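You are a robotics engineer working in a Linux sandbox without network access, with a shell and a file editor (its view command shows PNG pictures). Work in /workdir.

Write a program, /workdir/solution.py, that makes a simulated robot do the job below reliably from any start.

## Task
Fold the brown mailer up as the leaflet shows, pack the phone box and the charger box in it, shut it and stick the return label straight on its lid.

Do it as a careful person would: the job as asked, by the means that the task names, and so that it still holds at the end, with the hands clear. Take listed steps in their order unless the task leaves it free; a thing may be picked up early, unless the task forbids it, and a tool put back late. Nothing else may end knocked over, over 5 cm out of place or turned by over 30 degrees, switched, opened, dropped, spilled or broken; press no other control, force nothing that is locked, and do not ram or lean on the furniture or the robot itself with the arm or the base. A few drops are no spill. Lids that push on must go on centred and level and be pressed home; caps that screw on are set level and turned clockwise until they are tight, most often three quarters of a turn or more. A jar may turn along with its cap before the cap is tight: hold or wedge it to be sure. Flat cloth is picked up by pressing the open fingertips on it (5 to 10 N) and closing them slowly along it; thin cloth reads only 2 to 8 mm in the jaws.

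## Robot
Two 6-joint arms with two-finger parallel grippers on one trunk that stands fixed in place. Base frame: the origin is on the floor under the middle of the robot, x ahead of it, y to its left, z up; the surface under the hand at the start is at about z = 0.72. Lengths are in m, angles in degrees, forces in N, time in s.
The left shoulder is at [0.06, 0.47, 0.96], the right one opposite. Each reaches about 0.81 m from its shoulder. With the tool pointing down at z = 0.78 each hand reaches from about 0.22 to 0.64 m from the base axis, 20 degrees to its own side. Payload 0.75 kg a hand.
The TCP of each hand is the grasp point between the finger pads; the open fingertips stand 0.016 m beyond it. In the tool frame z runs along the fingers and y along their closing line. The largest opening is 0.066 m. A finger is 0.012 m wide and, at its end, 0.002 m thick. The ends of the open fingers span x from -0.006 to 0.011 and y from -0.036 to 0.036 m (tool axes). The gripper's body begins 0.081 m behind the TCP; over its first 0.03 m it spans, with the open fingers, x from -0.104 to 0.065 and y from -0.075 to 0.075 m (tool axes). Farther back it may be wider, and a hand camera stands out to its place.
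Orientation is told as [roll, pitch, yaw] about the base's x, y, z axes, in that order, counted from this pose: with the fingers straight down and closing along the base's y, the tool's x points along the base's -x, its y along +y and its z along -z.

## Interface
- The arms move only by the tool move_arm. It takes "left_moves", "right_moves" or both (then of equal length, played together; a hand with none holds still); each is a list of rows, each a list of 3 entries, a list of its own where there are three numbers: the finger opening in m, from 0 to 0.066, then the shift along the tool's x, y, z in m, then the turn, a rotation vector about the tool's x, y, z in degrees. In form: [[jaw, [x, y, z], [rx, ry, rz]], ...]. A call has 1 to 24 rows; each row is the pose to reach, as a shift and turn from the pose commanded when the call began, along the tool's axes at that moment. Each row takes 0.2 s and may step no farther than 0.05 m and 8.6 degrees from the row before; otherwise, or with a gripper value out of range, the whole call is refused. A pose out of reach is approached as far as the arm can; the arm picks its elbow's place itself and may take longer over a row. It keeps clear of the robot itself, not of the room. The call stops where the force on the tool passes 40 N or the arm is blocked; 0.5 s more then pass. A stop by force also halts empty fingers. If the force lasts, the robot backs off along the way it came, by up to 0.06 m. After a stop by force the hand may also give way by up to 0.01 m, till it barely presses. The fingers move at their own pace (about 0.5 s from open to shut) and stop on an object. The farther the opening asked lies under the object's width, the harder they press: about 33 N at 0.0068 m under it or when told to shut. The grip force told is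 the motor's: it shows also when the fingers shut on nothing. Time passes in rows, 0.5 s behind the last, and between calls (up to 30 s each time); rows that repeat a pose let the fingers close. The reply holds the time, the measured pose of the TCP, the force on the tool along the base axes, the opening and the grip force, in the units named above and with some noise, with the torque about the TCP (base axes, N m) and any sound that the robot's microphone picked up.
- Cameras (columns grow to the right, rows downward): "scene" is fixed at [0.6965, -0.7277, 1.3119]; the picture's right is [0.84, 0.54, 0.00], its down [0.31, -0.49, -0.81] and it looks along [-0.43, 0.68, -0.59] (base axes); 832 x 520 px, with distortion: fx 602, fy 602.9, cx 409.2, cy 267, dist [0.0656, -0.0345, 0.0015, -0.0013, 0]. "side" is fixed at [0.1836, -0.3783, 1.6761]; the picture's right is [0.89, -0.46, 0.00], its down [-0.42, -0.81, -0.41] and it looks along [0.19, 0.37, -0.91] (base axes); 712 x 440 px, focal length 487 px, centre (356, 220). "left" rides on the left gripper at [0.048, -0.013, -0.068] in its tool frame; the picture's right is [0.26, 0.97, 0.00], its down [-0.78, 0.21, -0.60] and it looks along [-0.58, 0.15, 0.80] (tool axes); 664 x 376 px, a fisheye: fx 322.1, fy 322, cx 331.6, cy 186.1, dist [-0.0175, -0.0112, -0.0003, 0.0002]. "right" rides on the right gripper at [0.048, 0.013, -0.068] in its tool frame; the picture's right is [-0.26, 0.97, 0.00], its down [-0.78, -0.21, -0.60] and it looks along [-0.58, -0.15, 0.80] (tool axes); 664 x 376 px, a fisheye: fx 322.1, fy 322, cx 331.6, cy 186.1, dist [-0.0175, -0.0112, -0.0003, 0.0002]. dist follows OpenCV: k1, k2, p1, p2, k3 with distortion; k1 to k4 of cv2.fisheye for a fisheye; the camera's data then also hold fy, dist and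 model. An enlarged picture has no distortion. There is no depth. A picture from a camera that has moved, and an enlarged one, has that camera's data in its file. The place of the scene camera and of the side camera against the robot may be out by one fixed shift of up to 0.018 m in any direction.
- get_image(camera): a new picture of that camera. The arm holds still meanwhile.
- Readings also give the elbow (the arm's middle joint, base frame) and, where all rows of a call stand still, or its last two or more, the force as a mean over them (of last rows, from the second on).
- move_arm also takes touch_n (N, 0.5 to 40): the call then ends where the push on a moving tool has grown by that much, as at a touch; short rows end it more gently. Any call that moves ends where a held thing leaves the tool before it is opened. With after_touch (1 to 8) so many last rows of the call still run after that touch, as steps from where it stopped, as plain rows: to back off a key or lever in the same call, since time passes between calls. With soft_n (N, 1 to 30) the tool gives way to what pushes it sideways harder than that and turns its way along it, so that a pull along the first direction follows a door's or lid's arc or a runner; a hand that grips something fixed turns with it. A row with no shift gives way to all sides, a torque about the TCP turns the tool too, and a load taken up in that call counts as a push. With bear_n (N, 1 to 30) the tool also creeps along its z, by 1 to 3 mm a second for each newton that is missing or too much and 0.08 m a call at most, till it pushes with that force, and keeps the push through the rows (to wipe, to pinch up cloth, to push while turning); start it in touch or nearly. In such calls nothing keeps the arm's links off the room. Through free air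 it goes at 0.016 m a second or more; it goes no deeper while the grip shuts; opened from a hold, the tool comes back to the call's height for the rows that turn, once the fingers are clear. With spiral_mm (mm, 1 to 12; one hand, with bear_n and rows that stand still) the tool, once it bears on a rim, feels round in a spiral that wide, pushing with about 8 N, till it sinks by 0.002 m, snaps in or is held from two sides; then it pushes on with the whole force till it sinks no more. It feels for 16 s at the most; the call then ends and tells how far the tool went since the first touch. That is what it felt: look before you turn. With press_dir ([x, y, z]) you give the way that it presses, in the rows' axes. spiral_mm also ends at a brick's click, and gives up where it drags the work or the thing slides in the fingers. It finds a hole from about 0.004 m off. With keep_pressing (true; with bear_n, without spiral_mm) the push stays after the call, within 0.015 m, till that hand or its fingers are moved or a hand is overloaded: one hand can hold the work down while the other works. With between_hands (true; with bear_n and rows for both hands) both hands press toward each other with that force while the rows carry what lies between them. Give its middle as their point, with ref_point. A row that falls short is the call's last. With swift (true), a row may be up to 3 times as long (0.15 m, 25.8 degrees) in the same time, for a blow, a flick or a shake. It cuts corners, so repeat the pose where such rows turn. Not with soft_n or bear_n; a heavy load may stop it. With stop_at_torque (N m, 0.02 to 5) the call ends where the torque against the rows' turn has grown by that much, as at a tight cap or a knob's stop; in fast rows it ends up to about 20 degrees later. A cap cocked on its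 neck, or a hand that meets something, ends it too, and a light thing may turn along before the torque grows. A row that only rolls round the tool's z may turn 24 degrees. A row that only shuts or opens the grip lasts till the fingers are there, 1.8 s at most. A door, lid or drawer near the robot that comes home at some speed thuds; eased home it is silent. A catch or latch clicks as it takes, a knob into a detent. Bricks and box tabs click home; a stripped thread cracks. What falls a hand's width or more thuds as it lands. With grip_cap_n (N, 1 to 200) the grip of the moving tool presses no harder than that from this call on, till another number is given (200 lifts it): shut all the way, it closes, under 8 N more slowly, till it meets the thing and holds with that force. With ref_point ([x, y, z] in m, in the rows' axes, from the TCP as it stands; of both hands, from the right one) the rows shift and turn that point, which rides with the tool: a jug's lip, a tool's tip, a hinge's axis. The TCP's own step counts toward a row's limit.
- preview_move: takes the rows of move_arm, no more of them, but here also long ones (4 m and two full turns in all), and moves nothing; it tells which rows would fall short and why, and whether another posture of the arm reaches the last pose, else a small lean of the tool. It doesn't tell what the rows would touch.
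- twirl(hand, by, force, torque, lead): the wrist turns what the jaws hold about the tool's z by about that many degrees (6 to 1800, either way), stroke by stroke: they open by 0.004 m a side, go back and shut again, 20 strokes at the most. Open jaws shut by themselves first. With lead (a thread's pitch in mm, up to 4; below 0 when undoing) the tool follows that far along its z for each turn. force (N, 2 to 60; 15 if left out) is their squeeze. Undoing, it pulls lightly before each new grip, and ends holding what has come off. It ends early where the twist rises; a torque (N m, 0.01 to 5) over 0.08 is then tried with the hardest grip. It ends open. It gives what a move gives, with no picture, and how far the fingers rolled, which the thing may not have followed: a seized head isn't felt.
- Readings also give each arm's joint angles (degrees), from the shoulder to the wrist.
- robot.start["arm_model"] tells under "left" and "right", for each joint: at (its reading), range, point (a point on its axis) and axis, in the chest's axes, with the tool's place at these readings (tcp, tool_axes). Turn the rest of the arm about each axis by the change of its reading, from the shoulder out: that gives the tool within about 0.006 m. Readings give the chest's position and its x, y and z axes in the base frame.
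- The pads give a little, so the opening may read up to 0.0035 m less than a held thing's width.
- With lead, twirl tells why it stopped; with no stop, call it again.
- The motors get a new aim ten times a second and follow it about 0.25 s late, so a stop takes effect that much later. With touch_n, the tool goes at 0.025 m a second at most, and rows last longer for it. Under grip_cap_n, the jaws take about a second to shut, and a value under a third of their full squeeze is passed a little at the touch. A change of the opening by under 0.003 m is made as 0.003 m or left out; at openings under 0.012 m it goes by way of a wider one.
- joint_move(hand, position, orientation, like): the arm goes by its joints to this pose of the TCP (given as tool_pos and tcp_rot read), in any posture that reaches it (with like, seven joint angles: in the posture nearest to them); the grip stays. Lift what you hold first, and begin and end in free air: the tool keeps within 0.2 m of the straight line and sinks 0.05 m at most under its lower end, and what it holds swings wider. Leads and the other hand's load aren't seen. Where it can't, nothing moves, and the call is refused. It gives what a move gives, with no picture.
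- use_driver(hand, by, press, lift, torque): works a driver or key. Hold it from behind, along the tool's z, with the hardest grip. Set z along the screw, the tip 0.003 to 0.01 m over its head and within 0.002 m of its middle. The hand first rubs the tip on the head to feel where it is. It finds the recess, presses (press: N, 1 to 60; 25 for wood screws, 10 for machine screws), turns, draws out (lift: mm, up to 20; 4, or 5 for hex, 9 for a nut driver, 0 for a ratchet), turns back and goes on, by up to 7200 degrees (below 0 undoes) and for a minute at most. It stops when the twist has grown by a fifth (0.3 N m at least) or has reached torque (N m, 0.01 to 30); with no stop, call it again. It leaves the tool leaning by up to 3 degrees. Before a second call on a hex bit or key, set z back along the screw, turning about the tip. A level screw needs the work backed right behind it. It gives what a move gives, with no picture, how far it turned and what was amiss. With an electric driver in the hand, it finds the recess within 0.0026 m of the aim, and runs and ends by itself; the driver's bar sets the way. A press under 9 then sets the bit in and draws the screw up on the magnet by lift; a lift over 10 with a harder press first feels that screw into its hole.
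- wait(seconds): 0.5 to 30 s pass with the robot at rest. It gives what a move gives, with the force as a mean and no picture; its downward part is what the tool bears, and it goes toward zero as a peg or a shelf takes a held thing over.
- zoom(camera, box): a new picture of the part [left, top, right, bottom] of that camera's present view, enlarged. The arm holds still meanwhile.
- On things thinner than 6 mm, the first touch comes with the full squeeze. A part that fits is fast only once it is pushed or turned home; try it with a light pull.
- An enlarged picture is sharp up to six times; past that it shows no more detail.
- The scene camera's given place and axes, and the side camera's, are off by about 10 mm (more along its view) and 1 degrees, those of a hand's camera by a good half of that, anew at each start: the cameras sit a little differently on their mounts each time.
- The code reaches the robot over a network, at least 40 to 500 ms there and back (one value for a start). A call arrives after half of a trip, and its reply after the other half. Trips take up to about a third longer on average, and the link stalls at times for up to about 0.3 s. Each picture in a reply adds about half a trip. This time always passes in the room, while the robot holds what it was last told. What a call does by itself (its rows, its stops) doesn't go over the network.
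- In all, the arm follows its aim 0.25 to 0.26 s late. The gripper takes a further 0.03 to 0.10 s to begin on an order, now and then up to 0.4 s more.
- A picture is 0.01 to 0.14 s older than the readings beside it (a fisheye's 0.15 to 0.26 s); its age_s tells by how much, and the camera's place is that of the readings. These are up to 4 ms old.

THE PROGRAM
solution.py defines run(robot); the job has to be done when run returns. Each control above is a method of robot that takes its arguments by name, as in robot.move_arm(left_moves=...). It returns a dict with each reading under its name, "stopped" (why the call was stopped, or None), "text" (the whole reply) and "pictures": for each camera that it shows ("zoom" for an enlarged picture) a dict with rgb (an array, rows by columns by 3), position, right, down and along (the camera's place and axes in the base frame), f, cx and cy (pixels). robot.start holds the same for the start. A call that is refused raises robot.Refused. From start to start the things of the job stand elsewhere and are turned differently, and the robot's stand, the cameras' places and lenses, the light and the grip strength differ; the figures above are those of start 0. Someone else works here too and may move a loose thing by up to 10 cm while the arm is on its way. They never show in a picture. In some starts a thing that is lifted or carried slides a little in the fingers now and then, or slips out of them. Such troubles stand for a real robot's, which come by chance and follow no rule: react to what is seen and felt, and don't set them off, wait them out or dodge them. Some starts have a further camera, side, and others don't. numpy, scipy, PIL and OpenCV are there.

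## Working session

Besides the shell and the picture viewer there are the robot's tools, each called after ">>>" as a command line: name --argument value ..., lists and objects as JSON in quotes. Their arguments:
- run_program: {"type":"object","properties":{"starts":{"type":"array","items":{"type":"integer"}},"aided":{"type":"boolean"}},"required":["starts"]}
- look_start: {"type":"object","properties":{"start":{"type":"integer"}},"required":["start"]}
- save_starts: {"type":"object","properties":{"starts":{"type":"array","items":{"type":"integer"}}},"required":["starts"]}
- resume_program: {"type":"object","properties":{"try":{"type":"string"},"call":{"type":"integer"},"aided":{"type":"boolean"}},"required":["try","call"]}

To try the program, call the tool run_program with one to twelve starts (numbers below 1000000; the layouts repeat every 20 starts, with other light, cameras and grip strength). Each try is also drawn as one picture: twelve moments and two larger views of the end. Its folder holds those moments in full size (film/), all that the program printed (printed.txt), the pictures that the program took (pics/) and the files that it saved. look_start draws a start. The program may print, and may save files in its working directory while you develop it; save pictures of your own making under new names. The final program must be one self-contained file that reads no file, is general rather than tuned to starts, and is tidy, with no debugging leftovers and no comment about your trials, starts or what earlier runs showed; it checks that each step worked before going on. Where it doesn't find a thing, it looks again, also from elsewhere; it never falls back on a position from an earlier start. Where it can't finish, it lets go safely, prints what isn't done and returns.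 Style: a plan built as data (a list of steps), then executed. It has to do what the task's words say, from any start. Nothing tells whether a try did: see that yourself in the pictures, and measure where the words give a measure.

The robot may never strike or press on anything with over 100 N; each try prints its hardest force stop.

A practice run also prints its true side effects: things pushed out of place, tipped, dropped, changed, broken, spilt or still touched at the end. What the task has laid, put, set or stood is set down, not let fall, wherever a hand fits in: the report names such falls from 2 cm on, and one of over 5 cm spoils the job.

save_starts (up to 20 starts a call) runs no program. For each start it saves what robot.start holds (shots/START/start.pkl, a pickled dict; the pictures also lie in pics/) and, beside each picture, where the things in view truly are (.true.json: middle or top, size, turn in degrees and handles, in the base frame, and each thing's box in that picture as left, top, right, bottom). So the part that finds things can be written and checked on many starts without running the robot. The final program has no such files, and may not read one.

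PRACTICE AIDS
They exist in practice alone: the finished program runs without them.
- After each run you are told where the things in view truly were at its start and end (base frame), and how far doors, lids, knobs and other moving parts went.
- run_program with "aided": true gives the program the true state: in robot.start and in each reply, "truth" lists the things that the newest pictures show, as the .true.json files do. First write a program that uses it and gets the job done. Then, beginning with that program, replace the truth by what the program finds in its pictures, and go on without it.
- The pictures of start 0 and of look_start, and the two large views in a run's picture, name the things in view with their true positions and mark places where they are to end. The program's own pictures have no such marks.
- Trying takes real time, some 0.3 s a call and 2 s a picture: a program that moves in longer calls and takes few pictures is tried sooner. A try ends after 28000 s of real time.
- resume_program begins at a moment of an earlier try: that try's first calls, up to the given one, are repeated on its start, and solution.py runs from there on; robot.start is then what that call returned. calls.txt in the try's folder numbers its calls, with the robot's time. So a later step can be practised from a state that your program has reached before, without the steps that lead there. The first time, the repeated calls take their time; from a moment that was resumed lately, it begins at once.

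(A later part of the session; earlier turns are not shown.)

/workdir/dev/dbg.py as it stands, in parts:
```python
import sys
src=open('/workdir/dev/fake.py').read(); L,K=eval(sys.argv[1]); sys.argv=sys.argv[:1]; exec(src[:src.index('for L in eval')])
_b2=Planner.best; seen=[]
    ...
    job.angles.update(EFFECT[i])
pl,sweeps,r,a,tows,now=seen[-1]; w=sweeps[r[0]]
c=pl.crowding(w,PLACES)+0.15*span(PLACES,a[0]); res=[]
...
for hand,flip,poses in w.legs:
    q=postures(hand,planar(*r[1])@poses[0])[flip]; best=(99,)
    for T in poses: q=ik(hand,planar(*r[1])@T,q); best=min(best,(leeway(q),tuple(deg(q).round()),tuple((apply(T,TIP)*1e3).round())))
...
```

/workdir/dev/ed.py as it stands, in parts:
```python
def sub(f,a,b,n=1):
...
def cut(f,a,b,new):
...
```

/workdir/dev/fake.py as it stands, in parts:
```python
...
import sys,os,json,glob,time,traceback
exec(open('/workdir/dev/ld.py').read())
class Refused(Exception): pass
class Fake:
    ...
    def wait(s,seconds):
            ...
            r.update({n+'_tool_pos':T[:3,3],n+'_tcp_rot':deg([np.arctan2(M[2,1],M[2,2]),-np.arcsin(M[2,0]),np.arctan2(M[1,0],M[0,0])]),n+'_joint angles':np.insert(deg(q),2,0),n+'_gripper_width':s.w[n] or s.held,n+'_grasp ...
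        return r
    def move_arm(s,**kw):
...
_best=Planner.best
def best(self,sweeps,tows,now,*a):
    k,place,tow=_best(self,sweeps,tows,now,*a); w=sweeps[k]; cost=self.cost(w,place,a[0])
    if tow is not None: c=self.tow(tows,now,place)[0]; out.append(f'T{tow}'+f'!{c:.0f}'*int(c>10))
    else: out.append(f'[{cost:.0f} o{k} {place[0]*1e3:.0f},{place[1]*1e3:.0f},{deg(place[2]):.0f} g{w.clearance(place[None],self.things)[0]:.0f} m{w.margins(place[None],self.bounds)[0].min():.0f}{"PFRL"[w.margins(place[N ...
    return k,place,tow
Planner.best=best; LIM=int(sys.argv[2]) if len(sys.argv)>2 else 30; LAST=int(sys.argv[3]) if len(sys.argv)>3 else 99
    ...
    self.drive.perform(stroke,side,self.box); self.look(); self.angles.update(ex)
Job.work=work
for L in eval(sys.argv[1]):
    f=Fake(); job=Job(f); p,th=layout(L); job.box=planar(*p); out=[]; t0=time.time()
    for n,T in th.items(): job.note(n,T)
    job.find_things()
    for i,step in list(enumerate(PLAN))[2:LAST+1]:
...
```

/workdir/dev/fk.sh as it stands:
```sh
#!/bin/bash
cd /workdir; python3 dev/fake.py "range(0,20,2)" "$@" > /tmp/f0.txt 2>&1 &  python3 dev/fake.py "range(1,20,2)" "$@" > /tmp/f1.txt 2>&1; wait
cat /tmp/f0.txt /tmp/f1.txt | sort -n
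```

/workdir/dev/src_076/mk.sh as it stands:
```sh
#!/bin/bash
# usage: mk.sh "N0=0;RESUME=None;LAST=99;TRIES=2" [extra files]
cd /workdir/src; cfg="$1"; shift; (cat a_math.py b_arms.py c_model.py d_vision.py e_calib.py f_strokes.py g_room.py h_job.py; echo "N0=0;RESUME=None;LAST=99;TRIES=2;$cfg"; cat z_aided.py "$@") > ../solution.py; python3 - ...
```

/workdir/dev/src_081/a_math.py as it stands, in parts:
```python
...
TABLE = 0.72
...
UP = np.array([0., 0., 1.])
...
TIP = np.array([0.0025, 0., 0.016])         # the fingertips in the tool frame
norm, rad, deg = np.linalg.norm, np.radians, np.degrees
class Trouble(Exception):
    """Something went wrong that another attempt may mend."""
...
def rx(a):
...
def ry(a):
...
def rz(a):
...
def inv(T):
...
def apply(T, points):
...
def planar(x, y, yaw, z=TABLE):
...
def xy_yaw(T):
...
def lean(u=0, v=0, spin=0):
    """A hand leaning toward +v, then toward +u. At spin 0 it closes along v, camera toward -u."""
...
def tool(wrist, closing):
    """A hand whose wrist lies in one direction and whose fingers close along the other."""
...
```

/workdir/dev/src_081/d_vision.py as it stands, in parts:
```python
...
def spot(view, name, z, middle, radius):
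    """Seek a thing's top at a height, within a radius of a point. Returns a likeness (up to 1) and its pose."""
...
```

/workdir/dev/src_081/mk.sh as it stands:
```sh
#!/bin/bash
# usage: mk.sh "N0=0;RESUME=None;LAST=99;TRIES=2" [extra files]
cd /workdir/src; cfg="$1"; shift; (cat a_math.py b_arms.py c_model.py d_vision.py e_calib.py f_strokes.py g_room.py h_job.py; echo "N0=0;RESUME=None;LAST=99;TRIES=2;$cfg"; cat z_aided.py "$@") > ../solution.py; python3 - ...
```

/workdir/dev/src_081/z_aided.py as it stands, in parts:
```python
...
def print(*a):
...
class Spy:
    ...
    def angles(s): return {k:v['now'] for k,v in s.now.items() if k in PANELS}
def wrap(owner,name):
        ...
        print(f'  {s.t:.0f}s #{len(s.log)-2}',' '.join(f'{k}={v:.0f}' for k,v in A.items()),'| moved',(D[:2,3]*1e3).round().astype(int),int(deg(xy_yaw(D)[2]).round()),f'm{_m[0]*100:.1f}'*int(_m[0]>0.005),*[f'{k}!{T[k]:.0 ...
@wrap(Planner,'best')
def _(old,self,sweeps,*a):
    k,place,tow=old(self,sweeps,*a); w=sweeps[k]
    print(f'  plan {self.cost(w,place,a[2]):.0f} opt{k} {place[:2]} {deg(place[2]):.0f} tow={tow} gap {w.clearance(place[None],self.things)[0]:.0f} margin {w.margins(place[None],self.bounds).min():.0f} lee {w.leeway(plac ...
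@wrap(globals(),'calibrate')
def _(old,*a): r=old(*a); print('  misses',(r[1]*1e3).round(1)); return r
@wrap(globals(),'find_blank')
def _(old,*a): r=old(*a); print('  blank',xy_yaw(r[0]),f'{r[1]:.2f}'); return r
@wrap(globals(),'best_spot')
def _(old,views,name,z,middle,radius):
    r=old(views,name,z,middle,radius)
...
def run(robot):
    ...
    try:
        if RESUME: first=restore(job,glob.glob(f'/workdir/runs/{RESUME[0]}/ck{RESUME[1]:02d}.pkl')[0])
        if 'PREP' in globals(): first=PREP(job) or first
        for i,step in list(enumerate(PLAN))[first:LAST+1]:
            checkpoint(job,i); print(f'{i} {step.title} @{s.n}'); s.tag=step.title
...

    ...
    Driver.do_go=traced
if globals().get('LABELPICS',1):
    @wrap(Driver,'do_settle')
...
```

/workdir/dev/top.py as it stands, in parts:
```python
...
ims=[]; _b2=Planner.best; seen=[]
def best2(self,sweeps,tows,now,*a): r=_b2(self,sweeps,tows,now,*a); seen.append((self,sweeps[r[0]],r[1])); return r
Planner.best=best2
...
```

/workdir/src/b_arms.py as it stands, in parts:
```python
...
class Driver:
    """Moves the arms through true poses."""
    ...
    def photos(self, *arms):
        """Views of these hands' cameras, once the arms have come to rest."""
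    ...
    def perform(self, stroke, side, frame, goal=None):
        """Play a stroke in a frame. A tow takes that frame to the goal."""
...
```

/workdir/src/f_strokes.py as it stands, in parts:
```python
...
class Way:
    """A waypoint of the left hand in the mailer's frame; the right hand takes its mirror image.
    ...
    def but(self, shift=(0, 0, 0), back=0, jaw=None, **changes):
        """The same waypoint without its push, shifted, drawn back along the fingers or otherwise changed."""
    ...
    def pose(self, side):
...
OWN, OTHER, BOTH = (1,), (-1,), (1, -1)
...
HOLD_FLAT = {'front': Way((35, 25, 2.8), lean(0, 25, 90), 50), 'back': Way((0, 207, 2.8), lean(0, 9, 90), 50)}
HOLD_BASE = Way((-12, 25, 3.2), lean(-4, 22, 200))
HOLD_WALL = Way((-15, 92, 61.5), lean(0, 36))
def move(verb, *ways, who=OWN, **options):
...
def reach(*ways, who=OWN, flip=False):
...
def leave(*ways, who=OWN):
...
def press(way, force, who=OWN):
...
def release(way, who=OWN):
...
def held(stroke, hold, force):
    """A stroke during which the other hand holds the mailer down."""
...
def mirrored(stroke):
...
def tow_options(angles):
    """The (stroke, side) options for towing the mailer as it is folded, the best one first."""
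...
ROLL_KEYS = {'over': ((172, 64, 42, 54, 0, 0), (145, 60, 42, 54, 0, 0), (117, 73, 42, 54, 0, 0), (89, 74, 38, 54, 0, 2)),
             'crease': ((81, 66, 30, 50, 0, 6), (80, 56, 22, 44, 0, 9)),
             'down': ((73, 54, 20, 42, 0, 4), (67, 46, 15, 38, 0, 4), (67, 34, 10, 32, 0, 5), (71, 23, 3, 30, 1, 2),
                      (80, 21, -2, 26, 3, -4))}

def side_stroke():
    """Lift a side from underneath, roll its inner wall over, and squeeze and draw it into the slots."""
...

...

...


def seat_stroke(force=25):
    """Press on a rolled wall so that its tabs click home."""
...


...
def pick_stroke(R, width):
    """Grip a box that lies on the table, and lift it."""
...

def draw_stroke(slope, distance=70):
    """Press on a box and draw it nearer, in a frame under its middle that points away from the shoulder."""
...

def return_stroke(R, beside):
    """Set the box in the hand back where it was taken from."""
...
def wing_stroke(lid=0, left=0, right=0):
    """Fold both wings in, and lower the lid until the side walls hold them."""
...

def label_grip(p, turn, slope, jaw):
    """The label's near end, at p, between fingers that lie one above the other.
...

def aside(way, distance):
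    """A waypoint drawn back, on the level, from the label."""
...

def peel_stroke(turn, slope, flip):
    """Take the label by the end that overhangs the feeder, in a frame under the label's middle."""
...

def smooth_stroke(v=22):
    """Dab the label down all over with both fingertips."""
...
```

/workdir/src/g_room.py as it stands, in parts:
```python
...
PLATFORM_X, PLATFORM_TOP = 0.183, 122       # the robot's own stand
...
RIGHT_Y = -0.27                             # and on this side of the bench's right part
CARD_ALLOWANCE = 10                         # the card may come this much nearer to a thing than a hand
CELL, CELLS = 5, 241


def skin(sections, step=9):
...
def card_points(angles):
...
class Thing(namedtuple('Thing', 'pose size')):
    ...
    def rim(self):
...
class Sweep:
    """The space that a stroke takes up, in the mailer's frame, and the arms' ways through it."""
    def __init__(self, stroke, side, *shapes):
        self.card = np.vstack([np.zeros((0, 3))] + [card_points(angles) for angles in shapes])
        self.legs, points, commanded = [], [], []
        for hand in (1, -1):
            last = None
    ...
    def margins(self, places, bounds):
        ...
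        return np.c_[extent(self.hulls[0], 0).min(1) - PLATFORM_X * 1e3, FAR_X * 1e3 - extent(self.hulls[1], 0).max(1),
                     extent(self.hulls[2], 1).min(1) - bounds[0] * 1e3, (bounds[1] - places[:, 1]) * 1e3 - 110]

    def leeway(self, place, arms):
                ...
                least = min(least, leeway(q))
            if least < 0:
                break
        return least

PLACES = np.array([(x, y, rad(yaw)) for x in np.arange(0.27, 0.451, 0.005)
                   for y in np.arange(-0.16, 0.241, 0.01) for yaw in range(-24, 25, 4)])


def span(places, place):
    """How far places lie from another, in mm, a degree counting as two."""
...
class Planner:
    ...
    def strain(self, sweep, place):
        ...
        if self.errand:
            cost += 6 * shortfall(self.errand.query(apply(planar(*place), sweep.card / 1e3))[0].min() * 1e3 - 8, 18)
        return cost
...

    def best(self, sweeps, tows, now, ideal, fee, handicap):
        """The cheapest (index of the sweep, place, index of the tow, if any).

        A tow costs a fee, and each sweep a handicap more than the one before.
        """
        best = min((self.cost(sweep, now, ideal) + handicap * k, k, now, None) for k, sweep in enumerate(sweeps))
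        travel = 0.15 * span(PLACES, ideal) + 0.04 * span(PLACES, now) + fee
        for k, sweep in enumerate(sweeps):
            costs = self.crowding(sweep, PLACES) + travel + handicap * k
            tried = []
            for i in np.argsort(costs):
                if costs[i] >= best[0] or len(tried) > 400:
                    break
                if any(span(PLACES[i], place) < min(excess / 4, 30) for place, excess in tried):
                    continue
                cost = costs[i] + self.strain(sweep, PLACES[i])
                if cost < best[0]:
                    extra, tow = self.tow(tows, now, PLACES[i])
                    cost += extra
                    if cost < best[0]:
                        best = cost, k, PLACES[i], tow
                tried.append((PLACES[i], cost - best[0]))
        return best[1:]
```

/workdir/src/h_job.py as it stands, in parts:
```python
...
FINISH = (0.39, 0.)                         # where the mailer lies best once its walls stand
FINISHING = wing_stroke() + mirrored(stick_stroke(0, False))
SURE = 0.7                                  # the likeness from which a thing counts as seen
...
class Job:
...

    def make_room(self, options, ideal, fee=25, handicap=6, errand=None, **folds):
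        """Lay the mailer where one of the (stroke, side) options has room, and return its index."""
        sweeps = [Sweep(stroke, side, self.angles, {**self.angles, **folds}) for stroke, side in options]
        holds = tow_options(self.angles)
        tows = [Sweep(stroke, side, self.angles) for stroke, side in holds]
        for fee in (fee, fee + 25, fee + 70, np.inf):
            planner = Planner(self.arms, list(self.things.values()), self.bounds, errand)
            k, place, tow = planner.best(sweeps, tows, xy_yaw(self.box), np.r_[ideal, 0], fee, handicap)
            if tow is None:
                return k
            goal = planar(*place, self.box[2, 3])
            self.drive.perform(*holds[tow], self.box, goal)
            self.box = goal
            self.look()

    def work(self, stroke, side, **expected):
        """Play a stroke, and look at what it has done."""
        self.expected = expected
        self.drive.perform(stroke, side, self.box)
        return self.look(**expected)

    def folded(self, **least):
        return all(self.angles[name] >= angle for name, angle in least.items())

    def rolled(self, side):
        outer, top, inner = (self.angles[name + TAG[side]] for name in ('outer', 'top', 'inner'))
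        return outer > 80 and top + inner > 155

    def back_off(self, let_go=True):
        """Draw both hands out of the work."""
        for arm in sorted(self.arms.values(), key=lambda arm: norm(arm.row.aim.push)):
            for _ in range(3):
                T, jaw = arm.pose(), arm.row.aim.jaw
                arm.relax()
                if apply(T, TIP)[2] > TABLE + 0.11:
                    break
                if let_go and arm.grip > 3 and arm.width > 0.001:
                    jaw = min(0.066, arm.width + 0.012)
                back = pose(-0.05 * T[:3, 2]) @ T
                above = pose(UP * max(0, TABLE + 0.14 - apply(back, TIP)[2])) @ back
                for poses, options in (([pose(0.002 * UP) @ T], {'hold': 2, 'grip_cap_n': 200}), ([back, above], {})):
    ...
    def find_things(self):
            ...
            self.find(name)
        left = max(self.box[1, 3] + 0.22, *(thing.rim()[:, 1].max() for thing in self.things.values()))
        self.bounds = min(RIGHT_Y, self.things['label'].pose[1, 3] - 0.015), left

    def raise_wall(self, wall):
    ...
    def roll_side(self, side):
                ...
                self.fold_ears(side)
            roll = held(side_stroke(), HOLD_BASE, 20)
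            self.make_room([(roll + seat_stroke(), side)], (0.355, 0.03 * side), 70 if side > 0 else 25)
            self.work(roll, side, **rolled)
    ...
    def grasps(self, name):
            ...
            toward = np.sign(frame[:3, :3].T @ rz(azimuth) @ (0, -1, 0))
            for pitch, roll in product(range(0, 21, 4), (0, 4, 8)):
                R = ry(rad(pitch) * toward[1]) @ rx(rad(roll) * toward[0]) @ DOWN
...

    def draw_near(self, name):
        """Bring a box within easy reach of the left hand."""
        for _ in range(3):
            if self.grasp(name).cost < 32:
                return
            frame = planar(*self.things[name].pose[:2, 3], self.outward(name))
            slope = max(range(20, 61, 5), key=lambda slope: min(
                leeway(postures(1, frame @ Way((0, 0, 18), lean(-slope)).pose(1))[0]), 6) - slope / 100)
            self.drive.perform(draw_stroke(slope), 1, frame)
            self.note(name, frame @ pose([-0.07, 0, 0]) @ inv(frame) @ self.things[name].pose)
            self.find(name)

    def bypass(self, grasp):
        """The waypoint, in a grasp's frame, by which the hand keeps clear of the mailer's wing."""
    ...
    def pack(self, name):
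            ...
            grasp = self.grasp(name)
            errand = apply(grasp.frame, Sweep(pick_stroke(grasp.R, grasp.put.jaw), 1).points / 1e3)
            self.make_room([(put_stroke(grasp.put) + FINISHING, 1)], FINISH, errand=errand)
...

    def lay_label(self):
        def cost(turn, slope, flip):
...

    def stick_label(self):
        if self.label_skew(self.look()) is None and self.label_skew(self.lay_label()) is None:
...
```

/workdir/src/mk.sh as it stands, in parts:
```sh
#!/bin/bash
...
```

```bash
cd /workdir/dev; cat > /tmp/e.py <<'EOF'
import sys; sys.path.insert(0,'/workdir/dev')
from ed import *
# ---- room
sub('g_room.py',"        self.legs, points, commanded = [], [], []\n","        self.legs, points, commanded = [], [np.zeros((0, 3))], []\n")
sub('g_room.py',"            if least < 0:\n                break\n","            if least < -5:\n                break\n")
sub('g_room.py',"""CELL, CELLS = 5, 241
""","""CELL, CELLS = 5, 241
Bounds = namedtuple('Bounds', 'right left near')     # within these the table is known to be there and free
""")
sub('g_room.py',"bounds[0] * 1e3, (bounds[1] - places","bounds.right * 1e3, (bounds.left - places")
sub('g_room.py',"""                   for y in np.arange(-0.16, 0.241, 0.01) for yaw in range(-24, 25, 4)])
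""","""                   for y in np.arange(-0.16, 0.241, 0.01) for yaw in range(-24, 25, 4)])
SHIFTS = np.array(list(product(np.arange(-0.26, 0.2, 0.01), np.arange(-0.08, 0.12, 0.01), [0])))
Choice = namedtuple('Choice', 'cost option place tow')
""")
sub('g_room.py',"cost += 6 * shortfall(self.errand","cost += 3 * shortfall(self.errand")
cut('g_room.py',"    def best(self, sweeps",None,'''    def best(self, sweeps, tows, now, ideal, fee, handicap):
        """The cheapest choice of a sweep, a place and, if need be, a tow.

        A tow costs a fee, and each sweep a handicap more than the one before.
        """
        best = min(Choice(self.cost(sweep, now, ideal) + handicap * k, k, now, None) for k, sweep in enumerate(sweeps))
        travel = 0.15 * span(PLACES, ideal) + 0.04 * span(PLACES, now) + fee
        for k, sweep in enumerate(sweeps):
            costs = self.crowding(sweep, PLACES) + travel + handicap * k
            tried = []
            for i in np.argsort(costs):
                if costs[i] >= best.cost or len(tried) > 400:
                    break
                if any(span(PLACES[i], place) < min(excess / 4, 30) for place, excess in tried):
                    continue
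                cost = costs[i] + self.strain(sweep, PLACES[i])
                if cost < best.cost:
                    extra, tow = self.tow(tows, now, PLACES[i])
                    cost += extra
                    if cost < best.cost:
                        best = Choice(cost, k, PLACES[i], tow)
                tried.append((PLACES[i], cost - best.cost))
        return best

    def parking(self, thing, lying, now, needs):
        """The cost and the shift that take a thing clear of some (sweep, place) needs, past the mailer as it lies."""
        x, y = thing.pose[0, 3] + SHIFTS[:, 0], thing.rim()[:, 1].max() + SHIFTS[:, 1]
        fine = (x >= self.bounds.near) & (x <= max(thing.pose[0, 3], 0.58)) & (y <= self.bounds.left + 0.002)
        others = cKDTree(np.vstack([other.rim() for other in self.things]))
        wanted = min(lying.clearance(now[None], [thing])[0], CARD_ALLOWANCE + 6)
        for t in np.linspace(0.1, 1, 10):
            fine &= lying.clearance(now - t * SHIFTS, [thing]) >= wanted
            fine &= others.query(thing.rim() + t * SHIFTS[:, None, :2])[0].min(1) > 0.01 + 0.025 * (t == 1)
        gap = np.min([sweep.clearance(place - SHIFTS, [thing]) for sweep, place in needs], 0)
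        costs = np.where(fine, shortfall(gap, 22) + 0.5 * shortfall(gap, 40) + 60 * norm(SHIFTS, axis=1), np.inf)
        return costs.min(), SHIFTS[costs.argmin()]


''')
# ---- strokes
cut('f_strokes.py','def draw_stroke','def return_stroke','''def slide_stroke(slope, shift):
    """Press on a box and slide it by a shift, in a frame under its middle."""
    start = Way((0, 0, 18), lean(slope))
    end, above = start.but(shift), (50 * np.sin(rad(slope)), 0, 120)
    return (move('turn', start.but(above), flip=False) + move('go', start.but((0, 0, 12)), step=15, hold=1)
            + move('settle') + move('go', start, start.but(push=(0, 0, -5)), step=4, hold=1)
            + move('go', end.but(push=(0, 0, -5)), step=6, hold=1)
            + move('go', end, end.but((0, 0, 12)), end.but(above), step=12) + move('relax'))


''')
cut('f_strokes.py','def side_stroke','def seat_stroke','''def side_stroke(creased=False):
    """Raise a side, roll its inner wall over, and squeeze and draw it into the slots.

    A flat side is lifted from underneath. One that is creased already is pushed upright by the outer finger.
    """
    def squeeze(slope, z, force, grip=0):
        return Way((u, 90, z), lean(9, slope, 180), 8.4, 1, grip=grip, push=(0, 0, -force))

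    u, R = -28, lean(8, 45, 180)
    over, again, crease, down = ([Way((u, v, z), lean(9, slope, 180), jaw, 1, push=(0, out, -force))
                                  for v, z, slope, jaw, out, force in keys] for keys in ROLL_KEYS.values())
    if creased:
        stroke = reach(again[0].but((0, 0, 45)), again[0], flip=True) + move('go', *again[1:], step=7, turn=4, hold=1)
    else:
        under = [Way((u, v, z), R, 50, -1) for v, z in ((232, 4.5), (226, 2.5), (206, 4))]
        lift = [Way((u, 98 + r * np.cos(rad(a)), r * np.sin(rad(a))), R, 50, -1)
                for a, r in ((15, 105), (35, 103), (55, 102), (75, 100), (95, 97), (112, 92), (122, 88))]
        stroke = (reach(under[0].but((0, 0, 60)), under[0], flip=True) + move('go', *under[1:], step=5)
                  + move('go', *lift, step=15, hold=1) + move('go', *lift[-2:2:-1], step=20)
                  + move('go', lift[3].but(back=50), over[0].but(back=10), over[0], hold=1)
                  + move('go', *over[1:], step=10) + move('go', *crease, step=5, hold=1) + move('dwell', seconds=10))
    free = Way((u, 78, 19), lean(9, 0, 180), 36, 1)
    rocking = squeeze(-2, 24, -2, 24), squeeze(-2, 25, -3), squeeze(7, 25, -3), squeeze(1, 24, -2)
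    return (stroke + move('go', *down[creased:], step=6, hold=1) + move('go', squeeze(1, 23, -4), step=4, hold=3)
            + move('rock', *rocking, width=9.6)
            + move('go', squeeze(-2, 18, 9), hold=3, grip_cap_n=10) + move('go', squeeze(-2, 18, 9, 12), hold=2)
            + move('go', free, step=4, hold=2, grip_cap_n=200)
            + leave(free.but((0, 0, 75)), free.but((0, 40, 100), R=R)))


''')
sub('f_strokes.py',"""             'crease': ((81, 66""","""             'again': ((138, 80, 50, 66, 0, 0), (88, 88, 50, 66, 0, 0), (66, 85, 45, 66, 0, 0), (53, 77, 40, 62, 0, 0),
                       (57, 61, 30, 50, 0, 2), (62, 50, 20, 42, 0, 3)),
             'crease': ((81, 66""")
sub('f_strokes.py',"HOLD_BASE = Way((-12, 25, 3.2), lean(-4, 22, 200))","HOLD_BASE = Way((-12, 27, 3.2), lean(-4, 24, 200))")
cut('f_strokes.py','def label_grip','def aside','''# How the label is held: the hand's turn from the label's axis, and where the fingertips lie on it.
Hold = namedtuple('Hold', 'turn u v')


def label_grip(p, slope, hold, jaw):
    """The label's near end, at p, between fingers that lie one above the other."""
    R = ry(rad(slope)) @ rx(rad(max(0, hold.turn - 60) / 3))
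    wrist = -np.cos(rad(hold.turn)), np.sin(rad(hold.turn)), 0
    return Way(p + R @ (hold.u, hold.v, 0), R @ tool(wrist, -UP), jaw)


''')
cut('f_strokes.py','def peel_stroke','def smooth_stroke','''def peel_stroke(hold, slope, flip):
    """Take the label by the end that overhangs the feeder, in a frame under the label's middle."""
    way = label_grip((-LABEL_END, 0, 74.5 + 10 * np.tan(rad(slope))), slope, hold, 28)
    before = aside(way, 26)
    return (move('turn', before.but((0, 0, 80)), flip=flip) + move('go', before, step=15, hold=1) + move('settle')
            + move('go', way, step=8, hold=1) + move('settle') + move('go', way.but(jaw=0), hold=5)
            + move('go', way.but((0, 0, 25), jaw=0), step=5) + move('go', way.but((0, 0, 90), jaw=0), step=15))


def show_stroke(hold, flip, v=22):
    """Hold the label over the lid, and bring the other hand's camera to face it."""
    way, viewer = label_grip((-15, v, 136), 38, hold, 0), Way((70, -v + 5, 165), lean(-6, 22, 180), 66)
    return (move('turn', way.but((0, 0, 25)), flip=flip) + move('go', way, step=12, hold=1) + move('settle')
            + move('turn', viewer.but((-30, 150, 0)), who=OTHER, flip=False) + move('go', viewer, who=OTHER, hold=1))


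def stick_stroke(hold, v=22):
    """Lay the label on the lid, far end first; the other hand pins it while the fingers slide out."""
    ways = [label_grip((u, v, 61 + max(z, hold.turn / 4.5)), slope, hold, 0) for u, z, slope in (
        (-15, 75, 38), (-15, 50, 38), (-19, 40, 37), (-24, 28, 35), (-28, 16, 33), (-30, 10, 32))]
    pin, free = Way((22, -v, 61), lean(12, 25, 270)), ways[-1].but(jaw=10)
    return (move('go', Way((40, 150, 165), lean(-6, 22, 180), 66), who=OTHER)
            + move('go', *ways[:2], step=12, hold=1) + move('settle')
            + move('go', *ways[2:], step=4, hold=1) + press(pin, 9, OTHER) + move('go', free, hold=4)
            + move('go', aside(free, 24), step=3, hold=1) + move('go', aside(free, 28).but((0, 0, 70)), step=15)
            + release(pin, OTHER))


''')
sub('f_strokes.py',"Hold = namedtuple('Hold', 'turn u v')\n","Hold = namedtuple('Hold', 'turn u v')\nLABEL_END = 31                              # u and v count from this far before the label's middle\n")
# ---- job
sub('h_job.py',"FINISHING = wing_stroke() + mirrored(stick_stroke(0, False))","FINISHING = wing_stroke() + mirrored(show_stroke(Hold(0, 0, 0), False) + stick_stroke(Hold(0, 0, 0)))")
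cut('h_job.py','    def make_room','    def work','''    def make_room(self, options, ideal, fee=25, handicap=6, errand=None, **folds):
        """Lay the mailer where one of the (stroke, side) options has room, and return its index."""
        def plan(things):
            planner = Planner(self.arms, things, self.bounds, errand)
            return planner, planner.best(sweeps, tows, xy_yaw(self.box), np.r_[ideal, 0], fee, handicap)

        def obstacle(cost):
            """A loose box that is worth sliding out of the way, and the shift."""
            for name in sorted(PACKED_TOP.keys() & self.things.keys()):
                planner, choice = plan([thing for other, thing in self.things.items() if other != name])
                needs, now = [(sweeps[choice.option], choice.place)], xy_yaw(self.box)
                if choice.tow is not None:
                    needs += [(tows[choice.tow], place) for place in np.linspace(now, choice.place, 5)]
                extra, shift = planner.parking(self.things[name], Sweep([], 1, self.angles), now, needs)
                if choice.cost + extra + 25 < cost:
                    return name, shift

        sweeps = [Sweep(stroke, side, self.angles, {**self.angles, **folds}) for stroke, side in options]
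        holds = tow_options(self.angles)
        tows = [Sweep(stroke, side, self.angles) for stroke, side in holds]
        for fee in (fee, fee + 25, fee + 50, fee + 80, np.inf):
            choice = plan(list(self.things.values()))[1]
            if choice.cost > 70 and errand is None and fee < np.inf and (found := obstacle(choice.cost)):
                self.slide(*found)
                self.look()
                choice = plan(list(self.things.values()))[1]
            if choice.tow is None:
                return choice.option
            goal = planar(*choice.place, self.box[2, 3])
            self.drive.perform(*holds[choice.tow], self.box, goal)
            self.box = goal
            self.look()

    def effort(self, stroke, side, frame):
        """The cost of a stroke away from the mailer, as to reach, the robot's stand and the table."""
        sweep, place = Sweep(stroke, side), xy_yaw(frame)
        return 4 * shortfall(sweep.leeway(place, self.arms), 7) + 3 * shortfall(sweep.margins(place[None], self.bounds)[0, 0], 8)

    @staticmethod
    def errand(stroke, side, frame):
        return apply(frame, Sweep(stroke, side).points / 1e3)

    def slide(self, name, shift):
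        """Slide a box over the table with the left hand."""
        self.find(name)
        T = self.things[name].pose
        frames = [planar(*T[:2, 3], azimuth) for azimuth in (self.outward(name), 0)]
        options = [(slope, slide_stroke(slope, shift @ frame[:3, :3] * 1e3), frame)
                   for frame in frames for slope in range(-60, 41, 10)]
        _, stroke, frame = min(options, key=lambda key: self.effort(key[1], 1, key[2]) + abs(key[0] + 20) / 10)
        if self.locked:
            self.make_room([([], 1)], FINISH, errand=self.errand(stroke, 1, frame))
        self.drive.perform(stroke, 1, frame)
        self.note(name, pose(shift) @ T)
        self.find(name)

''')
sub('h_job.py',"""        left = max(self.box[1, 3] + 0.22, *(thing.rim()[:, 1].max() for thing in self.things.values()))
        self.bounds = min(RIGHT_Y, self.things['label'].pose[1, 3] - 0.015), left
""","""        blank = apply(self.box, card_points({}) / 1e3)
        self.bounds = Bounds(min(RIGHT_Y, self.things['label'].pose[1, 3] - 0.015),
                             max(blank[:, 1].max(), *(thing.rim()[:, 1].max() for thing in self.things.values())),
                             max(PLATFORM_X, blank[:, 0].min()) + 0.03)
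""")
sub('h_job.py',"            roll = held(side_stroke(), HOLD_BASE, 20)\n","            creased = self.angles['outer' + tag] > 25 and self.angles['top' + tag] + self.angles['inner' + tag] > 50\n            roll = held(side_stroke(creased), HOLD_BASE, 20)\n")
sub('h_job.py',"product(range(0, 21, 4), (0, 4, 8))","product(range(0, 13, 4), (0, 4, 8))")
cut('h_job.py','    def draw_near','    def bypass','''    def draw_near(self, name):
        """Bring a box within easy reach of the left hand, and clear of the robot's stand."""
        for _ in range(3):
            x = self.things[name].pose[0, 3]
            if x < 0.265:
                self.slide(name, np.array([0.3 - x, 0, 0]))
            elif self.grasp(name).cost > 32:
                self.slide(name, rz(self.outward(name)) @ (-0.07, 0, 0))

''')
sub('h_job.py',"errand = apply(grasp.frame, Sweep(pick_stroke(grasp.R, grasp.put.jaw), 1).points / 1e3)","errand = self.errand(pick_stroke(grasp.R, grasp.put.jaw), 1, grasp.frame)")
cut('h_job.py','    def lay_label','    def stick_label','''    def sight_label(self, hold):
        """See with the left hand's camera how the right hand really holds the label."""
        hand = self.arms[-1].pose()
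        normal = hand[:3, 1] * np.sign(hand[2, 1])
        between_fingers = pose(apply(hand, TIP), np.c_[hand[:3, 2], np.cross(normal, hand[:3, 2]), normal])
        level, view = planar(0.4, 0, 0), self.drive.photos(self.arms[1])[0]
        view.as_read, view.arm = level @ inv(between_fingers) @ view.pose(), None
        middle = apply(level, rz(-rad(hold.turn)) @ (LABEL_END - hold.u, hold.v, 0) / 1e3)
        likeness, T = spot(view, 'label', TABLE, middle, 0.03)
        if likeness > 0.45:
            u, v, turn = xy_yaw(inv(T) @ level) * (1e3, 1e3, deg(1))
            if abs(turn - hold.turn) < 30:
                return Hold(turn, u + LABEL_END, -v)
        return hold

    def lay_label(self):
        def cost(hold, slope, flip):
            stroke = peel_stroke(hold, slope, flip)
            return (self.effort(stroke, -1, frame) + 3 * shortfall(Sweep(stroke, -1).points[:, 2].min(), 30)
                    + 0.3 * hold.turn + abs(slope - 22))

        self.find('label')
        frame = planar(*xy_yaw(self.things['label'].pose))
        holds = [Hold(turn, 0, turn / 4.5) for turn in range(0, 91, 15)]
        hold, slope, flip = min(product(holds, (16, 22, 28, 34), (False, True)), key=lambda key: cost(*key))
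        peel, shows = peel_stroke(hold, slope, flip), [show_stroke(hold, flip) for flip in (False, True)]
        options = [(show + stick_stroke(hold) + smooth_stroke(), -1) for show in shows]
        show = shows[self.make_room(options, FINISH, errand=self.errand(peel, -1, frame))]
        self.drive.perform(peel, -1, frame)
        self.drive.perform(show, -1, self.box)
        return self.work(stick_stroke(self.sight_label(hold)), -1)

''')
cut('z_aided.py',"@wrap(Planner,'best')","@wrap(globals(),'calibrate')","""@wrap(Planner,'best')
def _(old,self,sweeps,*a):
    c=old(self,sweeps,*a); _,k,place,tow=c; w=sweeps[k]
    print(f'  plan {c.cost:.0f} opt{k} {place[:2]} {deg(place[2]):.0f} tow={tow} gap {w.clearance(place[None],self.things)[0]:.0f} margin {w.margins(place[None],self.bounds).min():.0f} lee {w.leeway(place,self.arms):.0f} things {len(self.things)}'); return c
@wrap(Job,'slide')
def _(old,self,name,shift):
    p=self.things[name].pose[:2,3]; print('    slide',name,p,shift[:2]); old(self,name,shift); print('    slid, off by',((self.things[name].pose[:2,3]-p-shift[:2])*1e3).round())
@wrap(Job,'sight_label')
def _(old,self,hold): r=old(self,hold); print('    hold',np.round(hold,1),np.round(r,1)); return r
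""")
cut('z_aided.py',"if globals().get('LABELPICS'",None,"")
EOF
python3 /tmp/e.py; python3 - <<'EOF'
s=open('/workdir/dev/fake.py').read()
s=s.replace("k,place,tow=_best(self,sweeps,tows,now,*a); w=sweeps[k]; cost=self.cost(w,place,a[0])","r=_best(self,sweeps,tows,now,*a); _,k,place,tow=r; w=sweeps[k]; cost=self.cost(w,place,a[0])\n    if len(self.things)<len(job.things): return r").replace("    return k,place,tow","    return r")
s=s.replace("Job.work=work","Job.work=work\n_sl=Job.slide\ndef slide(self,n,d):\n    out.append(f'S{n[0]}({d[0]*1e3:.0f},{d[1]*1e3:.0f})'); _sl(self,n,d)\nJob.slide=slide")
open('/workdir/dev/fake.py','w').write(s)
for f in('top','dbg'):
    s=open(f'/workdir/dev/{f}.py').read().replace('sweeps[r[0]],r[1]','sweeps[r[1]],r[2]').replace('sweeps[r[0]]','sweeps[r[1]]').replace('planar(*r[1])','planar(*r[2])'); open(f'/workdir/dev/{f}.py','w').write(s)
EOF
time ./fk.sh 35
```

```text
 0 cpu 17  | tows 8
 1 cpu 17  3:T0!61Sc(-100,10)T0 11:Sc(47,0) | tows 7
 2 cpu 13  3:T0!28Sc(-190,-0)T0[43 o0 310,0,0 g12 m2P l6] 11:Sc(78,0) | tows 8
 3 cpu 20  2:T2!28Sc(-60,20)T2 6:T0[45 o0 380,160,8 g22 m47F l3] 9:[49 o0 355,30,-8 g8 m2P l10] 11:Sc(69,0) | tows 6
 4 cpu 14  7:T0[35 o0 385,10,12 g8 m9P l10] | tows 7
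 5 cpu 13  | tows 7
 6 cpu 11  | tows 5
 7 cpu 12  | tows 5
 8 cpu 15  3:T0Sc(130,-40)T0 | tows 5
 9 cpu 12  | tows 5
10 cpu 15  11:Sc(-58,40)T0T0 | tows 8
11 cpu 12  | tows 6
12 cpu 13  | tows 6
13 cpu 18  6:T0!58Sc(-170,-0)T0 9:T0[47 o0 445,20,24 g18 m0F l3] 11:Sc(57,0) | tows 8
14 cpu 17  | tows 9
15 cpu 10  | tows 6
16 cpu 13  | tows 4
17 cpu 13  3:T0Sc(-160,-0)T0 11:Sc(86,0) | tows 8
18 cpu 21  3:T0!61[376 o3 330,-50,-12 g-13 m1F l15]Sc(-100,-0)T0[62 o3 320,-40,-8 g2 m2P l14] 11:Sc(65,0)T0 | tows 8
19 cpu 12  3:T0Sc(-20,10)T0[53 o0 315,-10,-4 g18 m3P l0] 11:Sc(45,0) | tows 8
real	2m27.814s
user	4m31.990s
sys	0m13.346s
```

```bash
cd /workdir/src; sed -i 's/        if RESUME: first=/        if RESUME and robot.start["time"]>5: first=/; s/        if .PREP. in globals(): first=/        if first and "PREP" in globals(): first=/' z_aided.py; sed -i 's/enumerate(PLAN))\[first:LAST+1\]/enumerate(PLAN))[first:(LAST if first else globals().get("LAST0",99))+1]/' z_aided.py; cat > ../dev/x_reroll.py <<'EOF'
def PREP(job):
    failed=set(); go=Driver.do_go
    def do_go(self,arms,frame,*ways,**o):
        if ways[0].jaw==8.4 and arms[0].side not in failed: failed.add(arms[0].side); raise Trouble('test')
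        go(self,arms,frame,*ways,**o)
    Driver.do_go=do_go
EOF
./mk.sh "TRIES=4;RESUME=('081_start2',8);LAST=9" ../dev/x_reroll.py; grep -n "^8 " ../runs/081_start2/trace.txt
```

```text
47:8 roll the left side over @441
```

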